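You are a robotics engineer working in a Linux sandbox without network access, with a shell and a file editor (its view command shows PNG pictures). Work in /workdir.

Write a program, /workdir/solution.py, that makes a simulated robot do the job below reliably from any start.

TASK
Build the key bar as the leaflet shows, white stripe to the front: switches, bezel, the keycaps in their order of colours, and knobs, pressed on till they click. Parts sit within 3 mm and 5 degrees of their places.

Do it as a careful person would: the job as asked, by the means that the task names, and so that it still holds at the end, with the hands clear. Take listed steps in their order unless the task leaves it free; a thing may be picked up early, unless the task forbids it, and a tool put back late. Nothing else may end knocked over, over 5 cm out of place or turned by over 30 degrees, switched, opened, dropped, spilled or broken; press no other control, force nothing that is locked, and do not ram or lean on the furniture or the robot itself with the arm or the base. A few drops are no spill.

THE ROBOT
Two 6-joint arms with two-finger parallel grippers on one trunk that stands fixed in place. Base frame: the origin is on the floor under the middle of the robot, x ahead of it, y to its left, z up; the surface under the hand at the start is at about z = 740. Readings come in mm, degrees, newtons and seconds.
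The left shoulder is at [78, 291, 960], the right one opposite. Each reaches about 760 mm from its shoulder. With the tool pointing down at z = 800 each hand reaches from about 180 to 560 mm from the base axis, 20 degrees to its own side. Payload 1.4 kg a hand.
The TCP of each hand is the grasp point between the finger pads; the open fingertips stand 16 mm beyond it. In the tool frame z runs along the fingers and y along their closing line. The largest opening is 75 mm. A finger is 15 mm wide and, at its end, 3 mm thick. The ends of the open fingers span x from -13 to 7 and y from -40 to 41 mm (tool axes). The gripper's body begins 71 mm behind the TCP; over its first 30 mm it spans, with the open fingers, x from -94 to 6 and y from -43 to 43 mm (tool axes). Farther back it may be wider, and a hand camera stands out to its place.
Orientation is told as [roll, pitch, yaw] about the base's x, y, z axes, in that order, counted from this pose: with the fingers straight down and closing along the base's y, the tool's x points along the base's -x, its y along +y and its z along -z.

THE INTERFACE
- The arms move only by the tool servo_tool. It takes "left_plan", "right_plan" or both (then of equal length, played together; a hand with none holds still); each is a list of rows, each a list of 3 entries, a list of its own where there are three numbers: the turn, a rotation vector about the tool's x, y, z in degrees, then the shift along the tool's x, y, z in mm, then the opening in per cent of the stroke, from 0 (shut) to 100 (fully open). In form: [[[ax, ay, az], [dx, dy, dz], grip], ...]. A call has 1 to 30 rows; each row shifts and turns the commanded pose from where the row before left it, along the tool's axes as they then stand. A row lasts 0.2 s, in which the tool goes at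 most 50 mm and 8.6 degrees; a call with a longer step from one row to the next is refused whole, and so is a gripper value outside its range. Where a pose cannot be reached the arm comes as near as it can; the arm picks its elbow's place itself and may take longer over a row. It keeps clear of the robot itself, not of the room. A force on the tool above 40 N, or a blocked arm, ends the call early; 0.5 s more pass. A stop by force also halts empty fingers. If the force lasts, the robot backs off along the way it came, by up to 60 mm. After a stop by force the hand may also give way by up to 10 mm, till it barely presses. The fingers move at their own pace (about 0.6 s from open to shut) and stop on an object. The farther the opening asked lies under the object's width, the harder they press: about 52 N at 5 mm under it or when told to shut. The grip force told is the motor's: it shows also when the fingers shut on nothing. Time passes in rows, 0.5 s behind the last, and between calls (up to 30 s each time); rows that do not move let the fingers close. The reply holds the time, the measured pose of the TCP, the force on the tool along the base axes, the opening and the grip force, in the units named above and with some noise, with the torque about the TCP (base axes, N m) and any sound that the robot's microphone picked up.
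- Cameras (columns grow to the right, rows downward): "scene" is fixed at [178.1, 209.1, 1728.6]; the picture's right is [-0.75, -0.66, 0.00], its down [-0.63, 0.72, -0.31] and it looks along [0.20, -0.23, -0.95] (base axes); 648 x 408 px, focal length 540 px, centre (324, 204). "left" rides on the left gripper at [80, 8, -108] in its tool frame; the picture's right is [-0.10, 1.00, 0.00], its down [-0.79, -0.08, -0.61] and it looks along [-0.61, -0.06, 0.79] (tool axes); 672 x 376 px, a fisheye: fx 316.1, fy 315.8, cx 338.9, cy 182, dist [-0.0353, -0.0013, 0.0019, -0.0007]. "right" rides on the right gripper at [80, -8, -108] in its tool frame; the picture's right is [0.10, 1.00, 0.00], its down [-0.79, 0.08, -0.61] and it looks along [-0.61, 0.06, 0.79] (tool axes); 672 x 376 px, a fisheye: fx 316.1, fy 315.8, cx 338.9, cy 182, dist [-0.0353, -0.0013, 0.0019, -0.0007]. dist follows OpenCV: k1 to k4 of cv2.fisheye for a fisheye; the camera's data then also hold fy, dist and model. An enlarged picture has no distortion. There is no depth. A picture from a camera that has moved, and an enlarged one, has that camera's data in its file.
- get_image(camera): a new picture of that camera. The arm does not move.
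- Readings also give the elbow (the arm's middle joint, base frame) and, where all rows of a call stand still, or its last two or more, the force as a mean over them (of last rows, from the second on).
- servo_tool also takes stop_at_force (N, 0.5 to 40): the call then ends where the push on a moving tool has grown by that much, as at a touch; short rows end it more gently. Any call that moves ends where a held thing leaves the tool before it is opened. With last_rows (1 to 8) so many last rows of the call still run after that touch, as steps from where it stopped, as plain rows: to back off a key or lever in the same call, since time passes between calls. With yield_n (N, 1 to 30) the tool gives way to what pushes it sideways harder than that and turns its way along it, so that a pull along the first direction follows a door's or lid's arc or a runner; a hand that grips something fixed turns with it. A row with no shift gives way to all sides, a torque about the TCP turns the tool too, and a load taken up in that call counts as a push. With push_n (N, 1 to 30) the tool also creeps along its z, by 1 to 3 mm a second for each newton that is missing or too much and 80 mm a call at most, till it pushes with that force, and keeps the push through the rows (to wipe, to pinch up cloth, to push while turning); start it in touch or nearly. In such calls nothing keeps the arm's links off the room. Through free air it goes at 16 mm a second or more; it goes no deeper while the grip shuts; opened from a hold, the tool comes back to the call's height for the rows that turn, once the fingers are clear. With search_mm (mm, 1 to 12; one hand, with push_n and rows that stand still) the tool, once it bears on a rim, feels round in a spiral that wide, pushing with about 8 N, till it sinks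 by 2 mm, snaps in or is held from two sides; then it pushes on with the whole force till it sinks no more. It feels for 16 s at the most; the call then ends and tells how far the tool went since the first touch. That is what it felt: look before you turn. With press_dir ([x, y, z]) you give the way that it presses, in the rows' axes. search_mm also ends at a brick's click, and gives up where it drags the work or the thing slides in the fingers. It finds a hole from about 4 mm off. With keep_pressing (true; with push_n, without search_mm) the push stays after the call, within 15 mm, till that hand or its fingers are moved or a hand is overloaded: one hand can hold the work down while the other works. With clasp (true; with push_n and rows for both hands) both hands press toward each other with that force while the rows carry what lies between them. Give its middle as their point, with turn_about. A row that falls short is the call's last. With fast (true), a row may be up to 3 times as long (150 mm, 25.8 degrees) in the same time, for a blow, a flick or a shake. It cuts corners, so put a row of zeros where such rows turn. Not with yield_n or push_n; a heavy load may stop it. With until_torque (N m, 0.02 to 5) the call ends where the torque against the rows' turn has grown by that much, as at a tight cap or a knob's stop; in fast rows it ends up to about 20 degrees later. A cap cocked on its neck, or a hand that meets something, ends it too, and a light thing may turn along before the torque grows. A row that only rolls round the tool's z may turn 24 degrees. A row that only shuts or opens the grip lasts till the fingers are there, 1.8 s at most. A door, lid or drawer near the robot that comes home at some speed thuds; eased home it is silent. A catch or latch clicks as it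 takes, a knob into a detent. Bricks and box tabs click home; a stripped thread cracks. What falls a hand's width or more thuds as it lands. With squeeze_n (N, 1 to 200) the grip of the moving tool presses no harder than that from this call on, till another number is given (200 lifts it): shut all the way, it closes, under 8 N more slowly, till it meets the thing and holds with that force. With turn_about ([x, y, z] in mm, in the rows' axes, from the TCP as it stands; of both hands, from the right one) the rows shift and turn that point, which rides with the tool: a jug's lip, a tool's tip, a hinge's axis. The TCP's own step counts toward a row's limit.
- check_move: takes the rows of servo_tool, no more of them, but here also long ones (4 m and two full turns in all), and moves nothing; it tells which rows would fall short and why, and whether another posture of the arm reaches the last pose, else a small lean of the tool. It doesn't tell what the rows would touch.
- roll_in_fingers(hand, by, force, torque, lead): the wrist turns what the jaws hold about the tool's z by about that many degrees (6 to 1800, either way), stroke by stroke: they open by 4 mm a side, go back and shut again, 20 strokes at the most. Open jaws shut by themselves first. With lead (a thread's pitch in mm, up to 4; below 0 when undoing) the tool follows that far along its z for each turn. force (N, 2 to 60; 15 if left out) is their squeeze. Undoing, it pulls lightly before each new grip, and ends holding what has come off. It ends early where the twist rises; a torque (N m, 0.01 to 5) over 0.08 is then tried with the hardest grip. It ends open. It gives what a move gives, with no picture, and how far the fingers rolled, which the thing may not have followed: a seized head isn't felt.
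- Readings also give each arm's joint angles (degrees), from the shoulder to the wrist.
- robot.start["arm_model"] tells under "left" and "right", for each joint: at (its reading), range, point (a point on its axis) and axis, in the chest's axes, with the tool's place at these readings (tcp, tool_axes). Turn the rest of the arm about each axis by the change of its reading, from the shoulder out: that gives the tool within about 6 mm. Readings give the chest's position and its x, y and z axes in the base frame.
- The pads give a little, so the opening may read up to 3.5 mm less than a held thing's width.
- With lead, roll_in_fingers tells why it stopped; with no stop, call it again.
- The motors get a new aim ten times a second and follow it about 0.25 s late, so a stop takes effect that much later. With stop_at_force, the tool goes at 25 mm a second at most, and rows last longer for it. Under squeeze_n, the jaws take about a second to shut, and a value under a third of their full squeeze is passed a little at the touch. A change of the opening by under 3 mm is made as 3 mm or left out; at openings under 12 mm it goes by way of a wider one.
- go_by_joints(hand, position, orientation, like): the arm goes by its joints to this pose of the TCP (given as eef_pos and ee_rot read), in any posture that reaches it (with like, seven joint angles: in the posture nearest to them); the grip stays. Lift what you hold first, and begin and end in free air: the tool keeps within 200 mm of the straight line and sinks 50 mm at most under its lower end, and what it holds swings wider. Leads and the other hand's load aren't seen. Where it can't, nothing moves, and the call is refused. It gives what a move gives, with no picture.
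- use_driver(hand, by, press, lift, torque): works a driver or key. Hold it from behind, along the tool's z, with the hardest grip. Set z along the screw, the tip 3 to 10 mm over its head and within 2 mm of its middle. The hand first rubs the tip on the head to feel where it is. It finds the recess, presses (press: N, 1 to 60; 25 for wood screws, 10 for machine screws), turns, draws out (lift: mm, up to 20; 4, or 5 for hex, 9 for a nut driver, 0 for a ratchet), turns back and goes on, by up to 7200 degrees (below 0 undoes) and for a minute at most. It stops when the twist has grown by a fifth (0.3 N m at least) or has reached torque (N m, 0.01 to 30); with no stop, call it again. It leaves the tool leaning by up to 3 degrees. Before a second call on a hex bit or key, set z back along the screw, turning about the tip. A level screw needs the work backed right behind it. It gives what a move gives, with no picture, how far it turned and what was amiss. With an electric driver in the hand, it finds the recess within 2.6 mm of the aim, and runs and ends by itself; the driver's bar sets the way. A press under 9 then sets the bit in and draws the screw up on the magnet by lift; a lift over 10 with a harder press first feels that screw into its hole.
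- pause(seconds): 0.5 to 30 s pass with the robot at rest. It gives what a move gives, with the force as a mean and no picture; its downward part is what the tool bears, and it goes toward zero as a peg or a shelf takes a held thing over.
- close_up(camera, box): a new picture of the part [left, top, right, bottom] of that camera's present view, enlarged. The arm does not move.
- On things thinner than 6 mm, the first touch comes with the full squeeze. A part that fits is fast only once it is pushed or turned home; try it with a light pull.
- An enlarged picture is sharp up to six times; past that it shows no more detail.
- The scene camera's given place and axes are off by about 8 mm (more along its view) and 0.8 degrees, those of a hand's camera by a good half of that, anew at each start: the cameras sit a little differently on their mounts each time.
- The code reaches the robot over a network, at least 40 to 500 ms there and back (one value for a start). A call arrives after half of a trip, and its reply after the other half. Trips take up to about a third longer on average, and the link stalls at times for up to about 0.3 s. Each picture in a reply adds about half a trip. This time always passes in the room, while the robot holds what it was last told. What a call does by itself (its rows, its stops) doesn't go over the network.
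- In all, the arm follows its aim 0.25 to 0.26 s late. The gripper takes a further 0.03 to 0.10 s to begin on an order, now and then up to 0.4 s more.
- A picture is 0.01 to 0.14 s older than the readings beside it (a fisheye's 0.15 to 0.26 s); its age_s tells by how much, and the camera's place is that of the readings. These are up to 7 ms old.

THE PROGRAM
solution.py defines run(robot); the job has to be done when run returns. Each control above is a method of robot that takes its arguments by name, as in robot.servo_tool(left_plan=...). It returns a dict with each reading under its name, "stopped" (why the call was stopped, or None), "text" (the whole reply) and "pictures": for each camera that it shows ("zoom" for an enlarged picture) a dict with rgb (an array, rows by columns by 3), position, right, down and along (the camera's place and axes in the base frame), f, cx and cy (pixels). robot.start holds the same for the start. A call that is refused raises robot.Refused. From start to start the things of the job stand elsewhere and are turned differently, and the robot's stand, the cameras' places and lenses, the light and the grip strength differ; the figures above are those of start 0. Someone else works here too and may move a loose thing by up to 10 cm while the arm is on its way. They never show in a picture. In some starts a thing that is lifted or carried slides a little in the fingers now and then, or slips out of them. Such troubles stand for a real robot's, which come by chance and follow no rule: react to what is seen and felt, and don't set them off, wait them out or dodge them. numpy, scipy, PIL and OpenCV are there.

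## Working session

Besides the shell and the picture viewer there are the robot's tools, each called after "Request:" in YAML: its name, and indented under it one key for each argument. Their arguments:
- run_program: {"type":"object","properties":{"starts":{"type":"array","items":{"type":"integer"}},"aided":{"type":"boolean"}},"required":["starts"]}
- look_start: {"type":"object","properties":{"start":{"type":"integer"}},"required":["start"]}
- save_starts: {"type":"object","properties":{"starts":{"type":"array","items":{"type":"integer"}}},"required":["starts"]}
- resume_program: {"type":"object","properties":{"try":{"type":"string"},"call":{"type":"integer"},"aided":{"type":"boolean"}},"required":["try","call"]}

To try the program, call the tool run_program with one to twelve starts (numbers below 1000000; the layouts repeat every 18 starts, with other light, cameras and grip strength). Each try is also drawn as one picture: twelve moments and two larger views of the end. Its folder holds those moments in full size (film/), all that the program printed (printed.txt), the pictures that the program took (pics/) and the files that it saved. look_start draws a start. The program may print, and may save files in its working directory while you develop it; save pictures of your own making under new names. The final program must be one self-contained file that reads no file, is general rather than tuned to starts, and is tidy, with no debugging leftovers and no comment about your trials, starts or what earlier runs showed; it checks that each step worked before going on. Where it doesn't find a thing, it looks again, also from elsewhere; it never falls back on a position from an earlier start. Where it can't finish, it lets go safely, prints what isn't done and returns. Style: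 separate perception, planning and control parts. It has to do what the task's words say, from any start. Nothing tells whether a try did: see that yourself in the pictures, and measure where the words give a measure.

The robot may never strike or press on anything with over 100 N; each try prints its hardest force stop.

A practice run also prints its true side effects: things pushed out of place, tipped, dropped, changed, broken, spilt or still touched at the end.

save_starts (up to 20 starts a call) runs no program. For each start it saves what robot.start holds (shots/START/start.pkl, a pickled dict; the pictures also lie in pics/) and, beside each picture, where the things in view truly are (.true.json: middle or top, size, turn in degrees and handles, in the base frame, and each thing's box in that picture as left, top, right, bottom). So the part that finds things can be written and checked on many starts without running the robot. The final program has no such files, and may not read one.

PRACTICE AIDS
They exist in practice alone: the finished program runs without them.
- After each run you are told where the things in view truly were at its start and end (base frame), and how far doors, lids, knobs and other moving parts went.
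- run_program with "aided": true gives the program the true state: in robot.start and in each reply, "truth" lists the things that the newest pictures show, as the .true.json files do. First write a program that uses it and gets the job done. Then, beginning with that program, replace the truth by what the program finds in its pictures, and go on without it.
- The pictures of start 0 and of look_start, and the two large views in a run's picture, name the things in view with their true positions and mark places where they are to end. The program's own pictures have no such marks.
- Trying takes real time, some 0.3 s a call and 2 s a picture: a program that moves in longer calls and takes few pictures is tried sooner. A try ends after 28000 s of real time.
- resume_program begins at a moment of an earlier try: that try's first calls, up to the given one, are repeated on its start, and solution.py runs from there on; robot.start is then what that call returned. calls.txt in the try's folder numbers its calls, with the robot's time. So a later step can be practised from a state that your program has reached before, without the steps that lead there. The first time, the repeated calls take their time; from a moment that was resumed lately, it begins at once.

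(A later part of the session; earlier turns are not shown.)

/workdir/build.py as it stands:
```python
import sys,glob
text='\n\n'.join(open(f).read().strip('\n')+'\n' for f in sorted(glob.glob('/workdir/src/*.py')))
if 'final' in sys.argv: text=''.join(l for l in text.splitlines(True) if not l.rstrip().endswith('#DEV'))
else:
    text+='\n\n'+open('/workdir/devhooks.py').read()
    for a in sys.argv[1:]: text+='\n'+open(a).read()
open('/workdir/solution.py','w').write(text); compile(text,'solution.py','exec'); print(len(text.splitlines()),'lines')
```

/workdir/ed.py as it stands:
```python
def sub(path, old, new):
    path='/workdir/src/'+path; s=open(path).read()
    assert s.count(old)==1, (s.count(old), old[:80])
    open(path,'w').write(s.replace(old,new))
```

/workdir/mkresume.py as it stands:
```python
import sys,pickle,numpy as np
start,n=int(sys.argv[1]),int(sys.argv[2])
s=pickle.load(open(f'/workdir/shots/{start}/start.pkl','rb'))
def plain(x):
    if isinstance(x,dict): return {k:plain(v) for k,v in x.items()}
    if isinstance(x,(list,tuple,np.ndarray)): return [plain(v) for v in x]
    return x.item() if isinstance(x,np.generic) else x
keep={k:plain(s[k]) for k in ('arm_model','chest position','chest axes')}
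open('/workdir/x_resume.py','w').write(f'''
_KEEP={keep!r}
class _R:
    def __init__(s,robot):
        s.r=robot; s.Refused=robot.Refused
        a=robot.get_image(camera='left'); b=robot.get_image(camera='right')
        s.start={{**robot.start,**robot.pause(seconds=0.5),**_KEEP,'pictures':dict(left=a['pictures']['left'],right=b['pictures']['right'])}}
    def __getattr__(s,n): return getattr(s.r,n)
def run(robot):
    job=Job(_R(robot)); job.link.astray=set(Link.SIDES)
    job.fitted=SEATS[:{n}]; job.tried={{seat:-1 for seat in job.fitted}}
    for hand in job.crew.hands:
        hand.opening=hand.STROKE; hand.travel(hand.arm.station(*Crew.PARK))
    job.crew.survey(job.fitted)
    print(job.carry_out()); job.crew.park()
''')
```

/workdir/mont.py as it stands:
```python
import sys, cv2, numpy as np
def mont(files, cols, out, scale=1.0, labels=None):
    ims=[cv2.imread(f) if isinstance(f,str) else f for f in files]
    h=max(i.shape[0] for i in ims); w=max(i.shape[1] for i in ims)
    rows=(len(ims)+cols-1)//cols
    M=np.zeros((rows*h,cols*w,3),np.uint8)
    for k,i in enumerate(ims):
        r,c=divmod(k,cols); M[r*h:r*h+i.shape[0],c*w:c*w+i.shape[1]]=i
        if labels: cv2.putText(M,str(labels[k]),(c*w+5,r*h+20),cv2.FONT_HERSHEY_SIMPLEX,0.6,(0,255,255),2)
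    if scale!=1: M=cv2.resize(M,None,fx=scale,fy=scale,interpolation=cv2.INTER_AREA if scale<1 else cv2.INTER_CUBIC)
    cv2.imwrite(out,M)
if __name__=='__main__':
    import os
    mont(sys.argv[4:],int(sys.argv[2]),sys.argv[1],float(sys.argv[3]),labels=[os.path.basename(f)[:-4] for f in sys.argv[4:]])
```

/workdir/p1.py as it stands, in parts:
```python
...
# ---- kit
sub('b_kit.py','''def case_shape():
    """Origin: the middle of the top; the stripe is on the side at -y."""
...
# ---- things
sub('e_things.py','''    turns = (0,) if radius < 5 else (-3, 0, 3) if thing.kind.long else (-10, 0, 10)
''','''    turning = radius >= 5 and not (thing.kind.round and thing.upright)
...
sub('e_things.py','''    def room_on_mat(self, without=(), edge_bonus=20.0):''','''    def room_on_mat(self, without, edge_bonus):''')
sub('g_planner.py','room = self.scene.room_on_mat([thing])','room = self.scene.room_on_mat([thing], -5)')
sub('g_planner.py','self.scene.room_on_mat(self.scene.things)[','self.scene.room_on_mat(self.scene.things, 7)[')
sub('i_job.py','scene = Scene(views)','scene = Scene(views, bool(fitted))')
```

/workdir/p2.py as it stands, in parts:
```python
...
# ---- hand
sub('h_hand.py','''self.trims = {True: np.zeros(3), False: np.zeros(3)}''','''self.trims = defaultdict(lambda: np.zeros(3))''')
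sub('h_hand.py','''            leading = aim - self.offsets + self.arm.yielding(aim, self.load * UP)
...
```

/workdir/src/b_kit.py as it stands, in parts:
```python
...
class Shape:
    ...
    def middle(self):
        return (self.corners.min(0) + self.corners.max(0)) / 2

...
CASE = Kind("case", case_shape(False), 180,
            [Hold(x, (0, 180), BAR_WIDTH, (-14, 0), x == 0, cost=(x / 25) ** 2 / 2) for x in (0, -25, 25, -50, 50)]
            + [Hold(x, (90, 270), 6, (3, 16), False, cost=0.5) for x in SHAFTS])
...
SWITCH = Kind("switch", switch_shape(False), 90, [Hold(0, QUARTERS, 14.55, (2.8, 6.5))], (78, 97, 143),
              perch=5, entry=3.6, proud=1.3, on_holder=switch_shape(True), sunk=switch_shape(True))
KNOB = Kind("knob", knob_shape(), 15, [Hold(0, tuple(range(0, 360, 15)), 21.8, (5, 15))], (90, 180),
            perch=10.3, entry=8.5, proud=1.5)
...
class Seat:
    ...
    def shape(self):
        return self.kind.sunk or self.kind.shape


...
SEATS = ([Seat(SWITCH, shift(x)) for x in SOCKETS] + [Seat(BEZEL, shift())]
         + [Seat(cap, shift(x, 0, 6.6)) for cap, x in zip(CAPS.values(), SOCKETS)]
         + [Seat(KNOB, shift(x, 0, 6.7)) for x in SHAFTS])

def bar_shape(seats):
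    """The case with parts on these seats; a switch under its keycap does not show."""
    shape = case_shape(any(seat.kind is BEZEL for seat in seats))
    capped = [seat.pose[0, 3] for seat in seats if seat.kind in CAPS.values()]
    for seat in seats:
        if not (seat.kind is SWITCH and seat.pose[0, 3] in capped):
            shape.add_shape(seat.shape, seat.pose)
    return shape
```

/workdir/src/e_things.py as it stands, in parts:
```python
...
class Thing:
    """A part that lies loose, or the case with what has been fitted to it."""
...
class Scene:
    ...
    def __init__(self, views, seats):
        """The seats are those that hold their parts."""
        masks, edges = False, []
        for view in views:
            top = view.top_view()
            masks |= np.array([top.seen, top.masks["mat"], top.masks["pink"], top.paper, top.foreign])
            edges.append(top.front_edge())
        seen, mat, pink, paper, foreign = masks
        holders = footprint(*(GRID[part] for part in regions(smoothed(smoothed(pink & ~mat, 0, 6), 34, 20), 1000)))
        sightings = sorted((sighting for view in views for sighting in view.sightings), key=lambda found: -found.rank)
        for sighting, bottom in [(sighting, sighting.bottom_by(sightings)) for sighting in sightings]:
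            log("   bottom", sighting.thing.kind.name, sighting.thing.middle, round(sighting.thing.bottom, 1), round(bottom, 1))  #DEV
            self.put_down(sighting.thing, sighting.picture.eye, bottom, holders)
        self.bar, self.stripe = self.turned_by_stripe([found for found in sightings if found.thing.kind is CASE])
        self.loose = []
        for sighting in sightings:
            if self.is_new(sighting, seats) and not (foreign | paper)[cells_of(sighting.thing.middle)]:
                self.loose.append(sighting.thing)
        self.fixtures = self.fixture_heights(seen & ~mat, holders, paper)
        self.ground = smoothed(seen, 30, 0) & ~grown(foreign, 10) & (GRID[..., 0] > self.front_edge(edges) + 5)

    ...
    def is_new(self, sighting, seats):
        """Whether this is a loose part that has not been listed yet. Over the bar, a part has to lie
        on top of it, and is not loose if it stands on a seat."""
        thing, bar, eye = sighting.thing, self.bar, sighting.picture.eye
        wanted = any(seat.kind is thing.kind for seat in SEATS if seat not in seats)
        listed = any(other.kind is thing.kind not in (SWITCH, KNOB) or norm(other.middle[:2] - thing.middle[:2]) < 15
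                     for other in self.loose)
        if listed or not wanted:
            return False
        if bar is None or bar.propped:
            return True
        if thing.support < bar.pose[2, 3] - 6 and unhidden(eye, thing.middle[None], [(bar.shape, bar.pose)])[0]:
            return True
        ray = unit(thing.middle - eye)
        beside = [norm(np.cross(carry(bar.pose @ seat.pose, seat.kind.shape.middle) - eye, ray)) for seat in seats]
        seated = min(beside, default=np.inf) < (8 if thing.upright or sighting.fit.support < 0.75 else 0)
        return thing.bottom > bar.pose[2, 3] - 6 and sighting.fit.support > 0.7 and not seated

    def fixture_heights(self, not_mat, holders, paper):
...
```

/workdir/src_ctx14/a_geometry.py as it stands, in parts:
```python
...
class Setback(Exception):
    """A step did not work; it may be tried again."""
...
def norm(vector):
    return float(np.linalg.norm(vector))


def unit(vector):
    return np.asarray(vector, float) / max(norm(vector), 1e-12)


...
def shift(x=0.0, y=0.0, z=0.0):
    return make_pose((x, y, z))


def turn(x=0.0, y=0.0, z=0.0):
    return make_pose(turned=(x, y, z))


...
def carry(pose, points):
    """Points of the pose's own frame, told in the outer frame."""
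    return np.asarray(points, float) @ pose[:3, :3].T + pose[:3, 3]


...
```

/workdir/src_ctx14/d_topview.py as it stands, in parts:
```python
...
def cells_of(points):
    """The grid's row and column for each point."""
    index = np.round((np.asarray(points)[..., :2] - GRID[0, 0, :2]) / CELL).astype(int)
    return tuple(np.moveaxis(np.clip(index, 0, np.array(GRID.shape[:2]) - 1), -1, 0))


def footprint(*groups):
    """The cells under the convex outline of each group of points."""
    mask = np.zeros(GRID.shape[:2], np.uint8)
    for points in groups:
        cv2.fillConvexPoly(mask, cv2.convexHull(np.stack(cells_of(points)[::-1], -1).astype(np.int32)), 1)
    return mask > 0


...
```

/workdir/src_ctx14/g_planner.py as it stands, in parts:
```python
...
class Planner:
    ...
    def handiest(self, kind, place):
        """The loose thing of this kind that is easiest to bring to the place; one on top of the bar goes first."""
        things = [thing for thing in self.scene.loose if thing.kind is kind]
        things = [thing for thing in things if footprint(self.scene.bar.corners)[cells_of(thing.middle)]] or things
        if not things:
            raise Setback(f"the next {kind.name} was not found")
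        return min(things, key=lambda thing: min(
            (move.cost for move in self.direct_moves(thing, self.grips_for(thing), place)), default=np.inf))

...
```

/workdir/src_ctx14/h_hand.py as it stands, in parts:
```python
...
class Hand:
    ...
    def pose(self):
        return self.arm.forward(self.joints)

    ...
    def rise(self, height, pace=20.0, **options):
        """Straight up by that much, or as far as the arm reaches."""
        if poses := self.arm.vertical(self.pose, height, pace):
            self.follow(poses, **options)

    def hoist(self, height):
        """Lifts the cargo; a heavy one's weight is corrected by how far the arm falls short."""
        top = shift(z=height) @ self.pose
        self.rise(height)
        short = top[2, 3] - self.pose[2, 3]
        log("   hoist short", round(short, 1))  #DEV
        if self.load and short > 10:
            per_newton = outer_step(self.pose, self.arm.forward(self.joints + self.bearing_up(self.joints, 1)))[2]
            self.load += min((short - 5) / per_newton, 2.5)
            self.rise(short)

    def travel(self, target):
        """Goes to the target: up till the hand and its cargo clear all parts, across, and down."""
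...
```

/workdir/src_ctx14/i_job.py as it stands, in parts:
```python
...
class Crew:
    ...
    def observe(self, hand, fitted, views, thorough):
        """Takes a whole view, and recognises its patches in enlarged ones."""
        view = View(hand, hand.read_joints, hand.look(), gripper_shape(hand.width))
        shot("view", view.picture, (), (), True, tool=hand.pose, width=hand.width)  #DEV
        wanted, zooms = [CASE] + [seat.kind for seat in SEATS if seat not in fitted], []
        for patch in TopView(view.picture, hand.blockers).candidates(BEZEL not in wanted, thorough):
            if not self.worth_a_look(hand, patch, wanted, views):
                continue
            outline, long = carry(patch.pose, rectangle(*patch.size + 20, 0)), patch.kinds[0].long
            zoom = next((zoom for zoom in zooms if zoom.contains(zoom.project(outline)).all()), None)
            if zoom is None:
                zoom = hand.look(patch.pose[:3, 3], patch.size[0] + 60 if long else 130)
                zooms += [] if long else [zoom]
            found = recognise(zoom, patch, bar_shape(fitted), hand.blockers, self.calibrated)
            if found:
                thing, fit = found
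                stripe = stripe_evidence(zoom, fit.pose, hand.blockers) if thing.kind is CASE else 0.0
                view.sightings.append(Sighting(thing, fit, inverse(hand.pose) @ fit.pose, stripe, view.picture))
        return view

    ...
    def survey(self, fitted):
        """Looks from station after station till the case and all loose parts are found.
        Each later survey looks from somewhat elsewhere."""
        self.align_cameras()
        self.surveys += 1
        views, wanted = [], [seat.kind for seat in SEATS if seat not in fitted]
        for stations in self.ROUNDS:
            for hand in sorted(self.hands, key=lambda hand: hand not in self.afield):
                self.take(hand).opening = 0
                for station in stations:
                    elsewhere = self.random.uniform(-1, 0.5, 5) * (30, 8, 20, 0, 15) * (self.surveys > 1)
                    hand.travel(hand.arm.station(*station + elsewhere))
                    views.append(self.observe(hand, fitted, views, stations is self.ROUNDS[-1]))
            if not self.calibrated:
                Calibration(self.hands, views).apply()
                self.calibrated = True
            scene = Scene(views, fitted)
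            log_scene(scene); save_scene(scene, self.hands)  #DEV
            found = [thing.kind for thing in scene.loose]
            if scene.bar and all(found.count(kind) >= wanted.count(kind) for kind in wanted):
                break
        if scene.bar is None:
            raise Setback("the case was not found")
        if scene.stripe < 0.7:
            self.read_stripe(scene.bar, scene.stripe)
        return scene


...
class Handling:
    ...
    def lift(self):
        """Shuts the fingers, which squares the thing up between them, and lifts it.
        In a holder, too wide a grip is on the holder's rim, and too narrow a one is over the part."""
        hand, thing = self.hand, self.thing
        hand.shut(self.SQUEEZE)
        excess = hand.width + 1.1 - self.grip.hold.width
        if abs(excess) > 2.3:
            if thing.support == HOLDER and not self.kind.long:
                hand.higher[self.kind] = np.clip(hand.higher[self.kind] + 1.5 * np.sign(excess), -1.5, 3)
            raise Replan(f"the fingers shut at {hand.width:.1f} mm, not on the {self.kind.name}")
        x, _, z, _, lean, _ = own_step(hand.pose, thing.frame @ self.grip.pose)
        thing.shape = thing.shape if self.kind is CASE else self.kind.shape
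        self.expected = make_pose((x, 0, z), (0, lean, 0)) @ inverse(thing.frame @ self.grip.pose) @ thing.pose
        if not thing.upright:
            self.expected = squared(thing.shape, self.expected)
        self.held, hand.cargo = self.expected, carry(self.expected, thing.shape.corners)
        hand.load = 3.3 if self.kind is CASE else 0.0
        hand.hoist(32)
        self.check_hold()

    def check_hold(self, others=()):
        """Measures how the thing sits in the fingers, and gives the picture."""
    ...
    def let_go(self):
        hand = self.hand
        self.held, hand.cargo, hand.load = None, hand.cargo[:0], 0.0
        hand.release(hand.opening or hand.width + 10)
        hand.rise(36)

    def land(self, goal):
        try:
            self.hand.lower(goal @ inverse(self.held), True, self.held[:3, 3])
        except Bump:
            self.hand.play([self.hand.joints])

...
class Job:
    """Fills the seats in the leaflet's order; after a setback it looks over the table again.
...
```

```bash
cd /workdir; n=$(grep -n 'THING switch \[393.19' runs/056_start119/log.txt | cut -d: -f1); grep -n 'SETBACK\|SEAT\|TAKE' runs/056_start119/log.txt | sed -n 8,26p | cut -c1-170; sed -n "$((n-3)),$((n+60))p" runs/056_start119/log.txt | grep -v '^ *>' | cut -c1-200
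```

```text
478:SEAT 3 switch 226.5
480:TAKE switch [448.93 204.62 752.3 ] yaw -98.4 tilt 0.0 left x 0 tilt 0 joints [ 20.18  45.71  93.91  41.72  89.62 -78.26]
515:SEAT 4 switch 250.7
517:TAKE switch [455.81 241.44 752.3 ] yaw -8.1 tilt 0.0 left x 0 tilt 0 joints [ 8.57 53.13 79.85 48.43 89.91  0.48]
557:SEAT 5 switch 281.5
559:TAKE switch [419.58 247.08 752.3 ] yaw -8.2 tilt 0.0 left x 0 tilt 0 joints [ 8.56 45.99 93.48 41.93 89.91  0.37]
604:SETBACK the left arm stopped in row 2 (left hand): the force on the tool passed its limit at 40 N (the readings are from after the stop); the commanded pose is now th
728:SEAT 5 switch 425.1
735:SEAT 6 bezel 436.0
738:TAKE bezel [614.73 123.02 752.6 ] yaw -93.4 tilt 0.0 left x -80.3 tilt 30 joints [10.62 62.03 65.02 24.55 93.48  6.32]
773:TAKE bezel [512.5 128.5 740. ] yaw -105.2 tilt 0.0 left x 0 tilt 0 joints [ 26.    65.39  58.93  56.98  89.49 -79.2 ]
817:SEAT 7 red keycap 496.4
820:TAKE red keycap [ 298.04 -240.14  740.  ] yaw -26.1 tilt 0.0 right x 0 tilt 0 joints [  8.68  26.43 133.19  21.49  90.14  34.78]
855:SEAT 8 orange keycap 528.3
857:TAKE orange keycap [ 536.01 -181.06  740.  ] yaw 20.7 tilt 0.0 right x 0 tilt 0 joints [ 19.57  62.41  64.38  54.33  89.95 -91.13]
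911:SEAT 9 yellow keycap 563.3
913:TAKE yellow keycap [ 417.32 -132.05  740.  ] yaw -54.4 tilt 0.0 right x 0 tilt 0 joints [19.36 45.57 97.44 38.09 89.94 73.71]
960:SEAT 10 green keycap 600.7
962:TAKE green keycap [ 333.74 -116.34  740.  ] yaw -22.4 tilt 0.0 right x 0 tilt 0 joints [ 28.4   37.68 112.48  30.93  89.77  50.83]
THING orange keycap [ 536.01 -181.06  740.  ] yaw 20.7 tilt 0.0 740.0
THING bezel [614.73 123.02 752.6 ] yaw -93.4 tilt 0.0 752.6
THING white keycap [ 296.49 -184.59  740.  ] yaw -109.8 tilt 0.0 740.0
THING switch [393.19 -18.91 767.32] yaw 91.5 tilt 145.5 757.4947189596178
THING knob [ 500.77 -126.56  740.  ] yaw -57.0 tilt 0.0 740.0
THING knob [559.87 -82.14 740.  ] yaw -42.2 tilt 0.0 740.0
THING case [390.     5.32 760.  ] yaw -90.1 tilt 0.0 740.0
work spot [390.     5.32 760.  ] yaw -90.1 tilt 0.0 11.0 stay 11.0
SEAT 5 switch 425.1
      436.0 r n18 [393.8 -30.3 822.8] F [-2. -1.  0.] w 0.0 
   rivals [0.4  0.47 0.73 0.73]
   located case [-1.59  4.7   0.15 -0.25  0.01  0.61] 0.85 409
   inspect switch [ 0.01  0.    1.42 -0.6  -0.33  0.83] 0.99 138 bar 0.85
SEAT 6 bezel 436.0
PLAN 5.1 stage [512. 130. 740.] yaw -105.0 tilt 0.0
      442.6 r n21 [ 271.  -419.7  967.7] F [ 0. -0. -0.] w 0.0 
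TAKE bezel [614.73 123.02 752.6 ] yaw -93.4 tilt 0.0 left x -80.3 tilt 30 joints [10.62 62.03 65.02 24.55 93.48  6.32]
      446.3 l n15 [616.1 204.9 802.3] F [1. 1. 2.] w 55.9 
   located bezel [ 0.9   2.9   0.18 -0.23 -0.38 -0.29] 1.0 665
      449.6 l n10 [617.5 208.4 772.4] F [-1.  0. -1.] w 55.9 
      trim [-0.83 -1.    3.9 ] [ 0.42  0.5  -1.95]
   located bezel [ 0.89  2.44 -0.12 -0.03 -0.27  0.14] 0.98 571
   pick miss [-1.7  -3.31  1.91  0.18 -0.07 -0.23]
      452.7 l n10 [619.6 210.2 771.9] F [ 0.  0. -0.] w 55.9 
      trim [ 0.68 -1.42  3.52] [ 0.08  1.21 -3.71]
   located bezel [-1.63 -0.15  0.44  0.09  0.31  0.56] 0.94 529
   pick miss [ 2.82 -1.37  0.95  0.17 -0.17 -0.6 ]
      454.4 l n1 [620.  210.  771.6] F [ 0. -0.  0.] w 42.5 
      455.8 l n3 [615.8 210.4 797.1] F [-2.  0. -1.] w 42.5 
   hoist short 6.4
   held [-0.1   0.19  0.53  0.59 -0.11  0.51] 0.93 461 
      458.7 l n9 [531.9 209.  790.4] F [ 1. -0.  1.] w 42.5 
   held [-0.08  0.15  0.5   0.66 -0.2   0.36] 0.89 444 
      461.7 l n9 [532.6 209.8 759.2] F [-0.  2.  2.] w 42.5 
      trim [-2.02 -0.69  1.11] [ 1.01  0.35 -0.56]
   held [-0.08  0.21  0.62  1.02 -0.15  0.58] 0.87 431 
   set down [-2.08  0.04  1.23  0.19 -0.39 -0.27] 2.0
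      463.4 l n3 [532.5 211.2 758.4] F [ 2. -1.  2.] w 42.5 
      464.6 l n2 [533.  211.9 759.1] F [ 3. -1. -0.] w 42.5 
   touch down [-1.26  2.05  1.04  0.21 -0.61 -0.02] -0.5
      465.7 l n2 [533.  212.3 759. ] F [-1. -0.  1.] w 52.5 
      467.0 l n3 [532.5 212.5 792.2] F [ 0.  0. -1.] w 52.5 
   located bezel [-0.3  -1.16  2.08 -0.22 -0.66 -0.18] 0.98 646
PLAN 0.0 last [388.4   10.02 760.15] yaw -89.5 tilt 0.2
TAKE bezel [512.5 128.5 740. ] yaw -105.2 tilt 0.0 left x 0 tilt 0 joints [ 26.    65.39  58.93  56.98  89.49 -79.2 ]
      472.6 l n20 [515.7 127.4 788.2] F [-2.  1.  0.] w 60.7 
   located bezel [-4.77  3.   -0.24 -0.02 -0.51 -0.31] 0.95 675
      475.8 l n10 [513.6 129.9 760.9] F [-3.  0.  0.] w 60.7 
      trim [ 1.02 -0.64  4.31] [ 1.13 -0.09 -1.32]
   located bezel [ 0.09  1.59  0.07 -0.15 -0.47  0.21] 0.89 590
   pick miss [ 0.61 -2.5   4.23 -0.16 -0.08 -0.11]
      479.0 l n10 [512.5 131.3 758.4] F [-1. -0. -0.] w 60.7 
      trim [-0.01 -1.2   1.76] [ 1.14  0.51 -2.2 ]
```

```bash
cd /workdir; cat > /tmp/e.py <<'EOF'
from ed import sub
sub('e_things.py', '''        self.loose = []
        for sighting in sightings:
            if self.is_new(sighting, seats) and not (foreign | paper)[cells_of(sighting.thing.middle)]:
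                self.loose.append(sighting.thing)
''', '''        self.loose = []
        for sighting in sightings:
            if self.is_new(sighting, seats) and not (foreign | paper)[cells_of(sighting.thing.middle)]:
                self.loose.append(sighting.thing)
        self.drop_surplus(seats)
''')
sub('e_things.py', '''        """Whether this is a loose part that has not been listed yet. Over the bar, a part has to lie
        on top of it, and is not loose if it stands on a seat."""
        thing, bar, eye = sighting.thing, self.bar, sighting.picture.eye
        wanted = any(seat.kind is thing.kind for seat in SEATS if seat not in seats)
        listed = any(other.kind is thing.kind not in (SWITCH, KNOB) or norm(other.middle[:2] - thing.middle[:2]) < 15
                     for other in self.loose)
        if listed or not wanted:
            return False
''', '''        """Whether this is a loose part that has not been listed yet. Over the bar, a part has to lie on top of it;
        where a fitted part is, only a clearly seen, tipped one of another kind counts."""
        thing, bar, eye = sighting.thing, self.bar, sighting.picture.eye
        listed = any(other.kind is thing.kind not in (SWITCH, KNOB) or norm(other.middle[:2] - thing.middle[:2]) < 15
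                     for other in self.loose)
        if listed or thing.kind not in kinds_missing(seats):
            return False
''')
sub('e_things.py', '''        ray = unit(thing.middle - eye)
        beside = [norm(np.cross(carry(bar.pose @ seat.pose, seat.kind.shape.middle) - eye, ray)) for seat in seats]
        seated = min(beside, default=np.inf) < (8 if thing.upright or sighting.fit.support < 0.75 else 0)
        return thing.bottom > bar.pose[2, 3] - 6 and sighting.fit.support > 0.7 and not seated
''', '''        ray, distinct = unit(thing.middle - eye), not thing.upright and sighting.fit.support > 0.75
        seated = any(norm(np.cross(carry(bar.pose @ seat.pose, seat.kind.shape.middle) - eye, ray)) < 8
                     for seat in seats if seat.kind is thing.kind or not distinct)
        return thing.bottom > bar.pose[2, 3] - 6 and sighting.fit.support > 0.7 and not seated

    def on_bar(self, thing):
        return self.bar not in (None, thing) and footprint(self.bar.corners)[cells_of(thing.middle)]

    def drop_surplus(self, seats):
        """If there seem to be more parts of a kind than are missing, those on the bar are taken to belong to it."""
        for thing in self.loose[::-1]:
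            listed = sum(other.kind is thing.kind for other in self.loose)
            if listed > kinds_missing(seats).count(thing.kind) and self.on_bar(thing):
                self.loose.remove(thing)
''')
sub('b_kit.py', '''def bar_shape(seats):
''', '''def kinds_missing(seats):
    """The kind of each part that is still to be fitted when these seats hold theirs."""
    return [seat.kind for seat in SEATS if seat not in seats]


def bar_shape(seats):
''')
sub('i_job.py', '''[CASE] + [seat.kind for seat in SEATS if seat not in fitted], []''', '''[CASE] + kinds_missing(fitted), []''')
sub('i_job.py', '''[], [seat.kind for seat in SEATS if seat not in fitted]''', '''[], kinds_missing(fitted)''')
sub('i_job.py', '''        """Looks from station after station till the case and all loose parts are found.
''', '''        """Looks from station after station till the case and all loose parts are found beside it.
''')
sub('i_job.py', '''            found = [thing.kind for thing in scene.loose]
''', '''            found = [thing.kind for thing in scene.loose if not scene.on_bar(thing)]
''')
sub('g_planner.py', '''if footprint(self.scene.bar.corners)[cells_of(thing.middle)]] or things''', '''if self.scene.on_bar(thing)] or things''')
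sub('h_hand.py', '''        """Lifts the cargo; a heavy one's weight is corrected by how far the arm falls short."""
''', '''        """Lifts the cargo and gives how far the arm fell short; a heavy one's weight is corrected by that."""
''')
sub('h_hand.py', '''            self.rise(short)
''', '''            self.rise(short)
        return short
''')
sub('i_job.py', '''        hand.hoist(32)
        self.check_hold()
''', '''        if hand.hoist(32) > 12 and not self.kind.long and self.scene.on_bar(thing):
            self.land(thing.pose)
            self.let_go()
            raise Setback(f"the bar came along with the {self.kind.name}")
        self.check_hold()
''')
sub('i_job.py', '''        """Shuts the fingers, which squares the thing up between them, and lifts it.
''', '''        """Shuts the fingers, which squares the thing up between them, and lifts it, unless it is fast on the bar.
''')
EOF
PYTHONPATH=. python3 /tmp/e.py; grep -n 'go_by_joints' runs/062_start188/calls.txt | head -3; grep -n ' 84[0-9]\.[0-9] s' runs/062_start188/calls.txt; ls shots | grep -c .; ls shots/188 2>/dev/null
```

```text
604:604 844.9 s go_by_joints
625:625 875.7 s go_by_joints
713:713 1042.9 s go_by_joints
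600:600 840.6 s servo_tool
601:601 841.9 s servo_tool
602:602 843.1 s servo_tool
603:603 844.1 s servo_tool
604:604 844.9 s go_by_joints
605:605 847.8 s servo_tool
606:606 847.9 s get_image
607:607 848.4 s close_up
64
```

Request:
save_starts:
  starts: [188]

```text
shots/188: start.pkl, pics/000_scene.true.json, pics/000_right.true.json, pics/000_left.true.json
```

```bash
cd /workdir; python3 mkresume.py 188 14; cat >> x_resume.py <<'EOF'
_lot=Job.look_over_table
_once=[1]
def _lot2(self):
    scene=_lot(self)
    if _once:
        _once.pop()
        pose=scene.bar.pose@SEATS[13].pose@shift(z=16.4)@turn(y=177)
        scene.loose.append(Thing(KNOB,KNOB.shape,pose,pose[2,3]-16.4))
    return scene
Job.look_over_table=_lot2
EOF
python3 build.py x_resume.py
```

```text
2625 lines
```

Request:
resume_program:
  try: "062_start188"
  call: 605

```text
start 188: the program ran to its end; ended at 1630 s after 490 calls; force stops 0; side effects: none; picture: runs/064_start188/film.png
truly, at the start (base frame, mm): key bar case middle [523.0, -30.0, 758.0], turned 25.0 degrees; wooden bezel middle [627.0, 217.0, 756.0], turned -97.0 degrees; key switch middle [380.0, 156.0, 755.0], turned -88.0 degrees; key switch middle [381.0, 120.0, 755.0], turned -88.0 degrees; key switch middle [383.0, 84.0, 755.0], turned -88.0 degrees; key switch middle [418.0, 157.0, 755.0], turned -88.0 degrees; key switch middle [419.0, 121.0, 755.0], turned -88.0 degrees; key switch middle [420.0, 85.0, 755.0], turned -88.0 degrees; red keycap middle [396.0, -195.0, 746.0], turned -77.0 degrees; orange keycap middle [525.0, -279.0, 746.0], turned -13.0 degrees; yellow keycap middle [527.0, -126.0, 746.0], turned -125.0 degrees; green keycap middle [589.0, -194.0, 746.0], turned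 -83.0 degrees; blue keycap middle [425.0, -150.0, 746.0], turned -125.0 degrees; white keycap middle [583.0, -252.0, 746.0], turned -111.0 degrees; black volume knob middle [593.0, -148.0, 748.0], turned -143.0 degrees; black volume knob middle [613.0, -295.0, 748.0], turned 6.0 degrees
truly, at the end (base frame, mm): key bar case middle [485.0, 179.0, 758.0], turned -90.0 degrees; wooden bezel middle [485.0, 179.0, 763.0], turned -89.0 degrees; red keycap middle [485.0, 227.0, 773.0], turned -89.0 degrees; orange keycap middle [485.0, 208.0, 773.0], turned -90.0 degrees; yellow keycap middle [485.0, 189.0, 773.0], turned 90.0 degrees; green keycap middle [485.0, 170.0, 773.0], turned 90.0 degrees; blue keycap middle [485.0, 151.0, 773.0], turned 90.0 degrees; white keycap middle [485.0, 132.0, 773.0], turned -179.0 degrees; black volume knob middle [484.0, 259.0, 775.0], turned -56.0 degrees; black volume knob middle [454.0, 12.0, 748.0], turned -71.0 degrees; black thumb nut middle [436.0, 445.0, 747.0], turned -90.0 degrees; black thumb nut middle [436.0, 495.0, 747.0], turned -90.0 degrees; black thumb nut middle [436.0, 545.0, 747.0], turned -90.0 degrees; brass fill screw middle [516.0, 448.0, 757.0], turned -90.0 degrees; blue strainer middle [516.0, 496.0, 773.0], turned -90.0 degrees; red scrap tray middle [526.0, -487.0, 755.0], turned -90.0 degrees
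Setback: the bar came along with the knob.
Setback: the knob did not go on.
Setback: the knob did not go on.
Setback: the knob cannot be taken as planned.
Setback: the knob is not where it was.
False
```

```bash
cd /workdir; grep -n 'SETBACK\|SEAT\|TAKE\|THING\|PLAN\|hoist\|camera' runs/064_start188/log.txt | cut -c1-170; n=$(grep -n 'did not go on' runs/064_start188/log.txt | head -1 | cut -d: -f1); sed -n "$((n-125)),$((n))p" runs/064_start188/log.txt | grep 'held \|SIGHT\|farther\|located\|aim' | cut -c1-150 | head -60
```

```text
3:camera left [ 4.28 -0.62  0.29  0.28  0.13 -0.04] 0.79
4:camera right [ 0.42 -2.36 -1.9  -0.06  0.17  0.39] 0.79
68:THING case [478.75 186.76 760.  ] yaw -89.5 tilt 0.0 740.0
133:THING knob [422.16 -15.15 740.  ] yaw 178.9 tilt 0.0 740.0
134:THING knob [435.63 -21.99 740.  ] yaw -138.4 tilt 0.0 740.0
135:THING case [478.75 186.76 760.  ] yaw -89.5 tilt 0.0 740.0
198:THING case [479.81 186.28 760.  ] yaw -89.6 tilt 0.0 740.0
272:THING knob [421.76 -15.39 740.  ] yaw -178.9 tilt 0.0 740.0
273:THING knob [437.4  -22.49 740.  ] yaw -131.9 tilt 0.0 740.0
274:THING case [479.81 186.28 760.  ] yaw -89.6 tilt 0.0 740.0
276:SEAT 14 knob 1060.8
277:PLAN 14.6 stage [396.57 256.57 754.67] yaw -135.0 tilt 105.0
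278:TAKE knob [479.28 266.28 783.1 ] yaw 90.4 tilt 177.0 left x 0 tilt -20 joints [ 18.01  53.4   80.47  53.65 108.19 -70.62]
299:   hoist short 17.9
304:SETBACK the bar came along with the knob
365:THING case [477.17 187.46 760.  ] yaw -89.0 tilt 0.0 740.0
426:THING knob [423.46 -15.98 740.  ] yaw 173.9 tilt 0.0 740.0
427:THING case [477.17 187.46 760.  ] yaw -89.0 tilt 0.0 740.0
429:SEAT 14 knob 1196.7
430:PLAN 0.0 last [478.57 107.47 766.7 ] yaw 46.0 tilt 0.0
431:TAKE knob [423.46 -15.98 740.  ] yaw 173.9 tilt 0.0 left x 0 tilt 0 joints [36.42 63.24 60.27 57.22 88.96 75.34]
454:   hoist short 3.1
570:SETBACK the knob did not go on
651:THING case [475.69 188.38 760.  ] yaw -88.9 tilt 0.0 740.0
721:THING knob [420.22  23.4  740.  ] yaw 173.1 tilt 0.0 740.0
722:THING case [475.69 188.38 760.  ] yaw -88.9 tilt 0.0 740.0
724:SEAT 14 knob 1391.8
731:PLAN 0.0 last [474.32 107.27 766.74] yaw -148.9 tilt 0.3
732:TAKE knob [420.22  23.4  740.  ] yaw 173.1 tilt 0.0 left x 0 tilt 0 joints [ 43.39  54.8   76.62  49.16  88.88 -83.51]
745:   hoist short 3.6
852:SETBACK the knob did not go on
934:THING case [475.71 188.24 760.  ] yaw -88.8 tilt 0.0 740.0
994:THING knob [441.39  26.28 740.  ] yaw -176.8 tilt 0.0 740.0
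995:THING knob [455.83  19.96 740.  ] yaw -132.4 tilt 0.0 740.0
996:THING case [475.71 188.24 760.  ] yaw -88.8 tilt 0.0 740.0
998:SEAT 14 knob 1579.7
1005:PLAN 2.0 last [474.47 107.06 766.92] yaw 106.3 tilt 0.7
1006:TAKE knob [441.39  26.28 740.  ] yaw -176.8 tilt 0.0 left x 0 tilt 0 joints [34.09 69.14 48.62 63.01 89.   22.26]
1012:SETBACK the knob cannot be taken as planned
1016:SEAT 14 knob 1603.1
1023:PLAN 2.1 last [476.87 109.28 767.91] yaw 121.5 tilt 1.0
1024:TAKE knob [455.83  19.96 740.  ] yaw -132.4 tilt 0.0 left x 0 tilt 0 joints [31.8  70.19 46.6  64.02 89.03 49.39]
1039:SETBACK the knob is not where it was
   located knob [ 0.78 -0.36  0.53  1.03 -1.82  0.01] 0.67 103
   held [-0.23 -0.09  0.25 -0.06  0.3   0.03] 0.62 64 
   located case [0. 0. 0. 0. 0. 0.] 0.0 0
   located case [-2.41  2.06  1.09  0.1  -0.26  0.37] 0.82 411
   held [-0.18 -0.13 -0.16  0.8  -1.95 -0.01] 0.61 62 
   bar 0.81 175 SIGHT [ 3.16 -0.05 40.14  0.55  2.41 -0.37] F -0.4
   held [-0.05 -0.03  0.08  1.17 -2.45  0.06] 0.87 88 
   bar 0.94 228 SIGHT [ 1.9   1.52 10.24  0.23  0.11 -0.08] F 1.5
   farther -0.05
   aim [0. 0.]
   held [-0.19 -0.12 -0.14  0.86 -1.91  0.09] 0.56 57 
   bar 0.83 181 SIGHT [ 0.49  0.43 10.07  0.39 -0.67 -0.01] F 5.6
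   held [-0.2  -0.13 -0.15  0.86 -1.87  0.03] 0.56 57 
   bar 0.79 118 SIGHT [ 0.45  0.45  9.96  0.34 -0.31 -0.05] F 0.5
   farther -0.33
   aim [-0.5  -0.25]
   held [-0.18 -0.12 -0.12  0.88 -1.93  0.  ] 0.57 58 
   bar 0.8 149 SIGHT [-0.15 -0.43 10.24  0.37 -0.55 -0.07] F 5.4
   farther -0.38
   aim [-0.75  0.25]
   held [-0.22 -0.13 -0.12  0.85 -1.81 -0.05] 0.56 57 
   bar 0.79 185 SIGHT [ 0.23  0.44 10.31  0.23 -0.5  -0.01] F 4.9
   farther -0.37
   aim [-1.  0.]
   held [-0.19 -0.13 -0.09  0.83 -1.88  0.03] 0.57 58 
   bar 0.78 122 SIGHT [-0.63 -0.49 10.35  0.38 -0.4   0.06] F 4.5
   farther -0.33
   aim [ 1.   -0.25]
   held [-0.21 -0.13 -0.08  0.81 -1.8  -0.09] 0.56 57 
   bar 0.78 120 SIGHT [-0.81 -0.68 10.34  0.13 -0.41  0.01] F 5.2
   farther -0.3
   aim [ 1.   -0.25]
   held [-0.23 -0.15 -0.08  0.75 -1.71 -0.14] 0.57 58 
   bar 0.81 173 SIGHT [-0.17  0.31 10.27 -0.06 -0.36 -0.06] F 4.9
   farther -0.32
   aim [ 1.   -0.25]
   held [-0.14 -0.09  0.13  0.91 -2.05  0.12] 0.84 85 
   bar 0.76 123 SIGHT [-0.87 -3.1  10.47 -0.34  0.37  0.01] F 5.1
   farther -0.18
   aim [ 1.   -0.25]
   held [-0.25 -0.16 -0.05  0.67 -1.62 -0.03] 0.59 60 
   bar 0.81 131 SIGHT [-0.03 -2.01 10.15 -0.36 -0.15 -0.14] F 3.0
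   farther -0.3
   aim [ 1.   -0.25]
   held [-0.23 -0.15 -0.02  0.67 -1.69 -0.02] 0.55 57 
   bar 0.91 224 SIGHT [ 2.03  1.85 10.23  0.21 -0.27 -0.14] F 4.2
   farther -0.36
   aim [ 1.   -0.25]
   held [-0.24 -0.15 -0.02  0.69 -1.62 -0.11] 0.57 58 
   bar 0.91 230 SIGHT [ 1.52  1.1  10.21  0.34 -0.17 -0.31] F 5.6
   farther -0.43
   aim [ 1.   -0.25]
   held [-0.25 -0.17 -0.02  0.65 -1.6   0.01] 0.56 57 
   bar 0.76 190 SIGHT [ 0.86  0.29 10.27  0.32 -0.18 -0.18] F 4.1
   farther -0.45
   aim [ 1.  -0.5]
```

```bash
cd /workdir; sed -n '431,458p' runs/064_start188/log.txt | grep 'located\|>\|attit\|held' | cut -c1-150; sed -n '1006,1039p' runs/064_start188/log.txt | grep 'located\|>\|attit' | cut -c1-150; f=$(sed -n '431,458p' runs/064_start188/log.txt | grep '>' | awk '{print "runs/064_start188/"$2".jpg"}' | head -6); g=$(sed -n '1327,1360p' runs/062_start188/log.txt | grep '>' | awk '{print "runs/062_start188/"$2".jpg"}' | head -3); python3 mont.py view/a.png 5 0.6 $f $g
```

```text
   attitudes 0.67 86 1 [(0.67, 85, 1), (0.97, 80, 179)]
   located knob [ 0.91 -8.35 -2.96 -0.06 -0.52 -0.  ] 0.67 101
   > 149_locate
   located knob [-0.06  1.67  0.49  0.16 -0.24  0.  ] 0.64 98
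   > 150_locate
   located knob [-0.36 -0.1   0.06  0.21 -0.18  0.  ] 0.64 99
   > 151_locate
   located knob [ 0.78 -0.36  0.53  1.03 -1.82  0.01] 0.67 103
   > 152_locate
   held [-0.23 -0.09  0.25 -0.06  0.3   0.03] 0.62 64 
   > 153_held
   attitudes 0.58 49 0 [(0.61, 53, 3), (0.98, 59, 179)]
   located knob [  2.62  -9.2   14.18 163.52  73.25   1.8 ] 0.98 60
   > 319_locate
   located case [ 2.2   2.2   0.75 -0.16 -0.35  0.17] 0.83 398
   > 320_locate
   > 321_inspect
   located knob [-12.09  -3.22  -0.7   -0.06  -0.35   0.  ] 1.0 25
   > 322_locate
   located knob [-1.43  1.4  -0.3   0.19 -0.3   0.  ] 0.85 41
   > 323_locate
   located knob [ 1.04 -0.51 -0.24 -0.03 -0.08 -0.  ] 1.0 15
   > 324_locate
   located knob [ 0.55 -0.41  0.67 -0.36 -0.3  -0.01] 0.96 25
   > 325_locate
```

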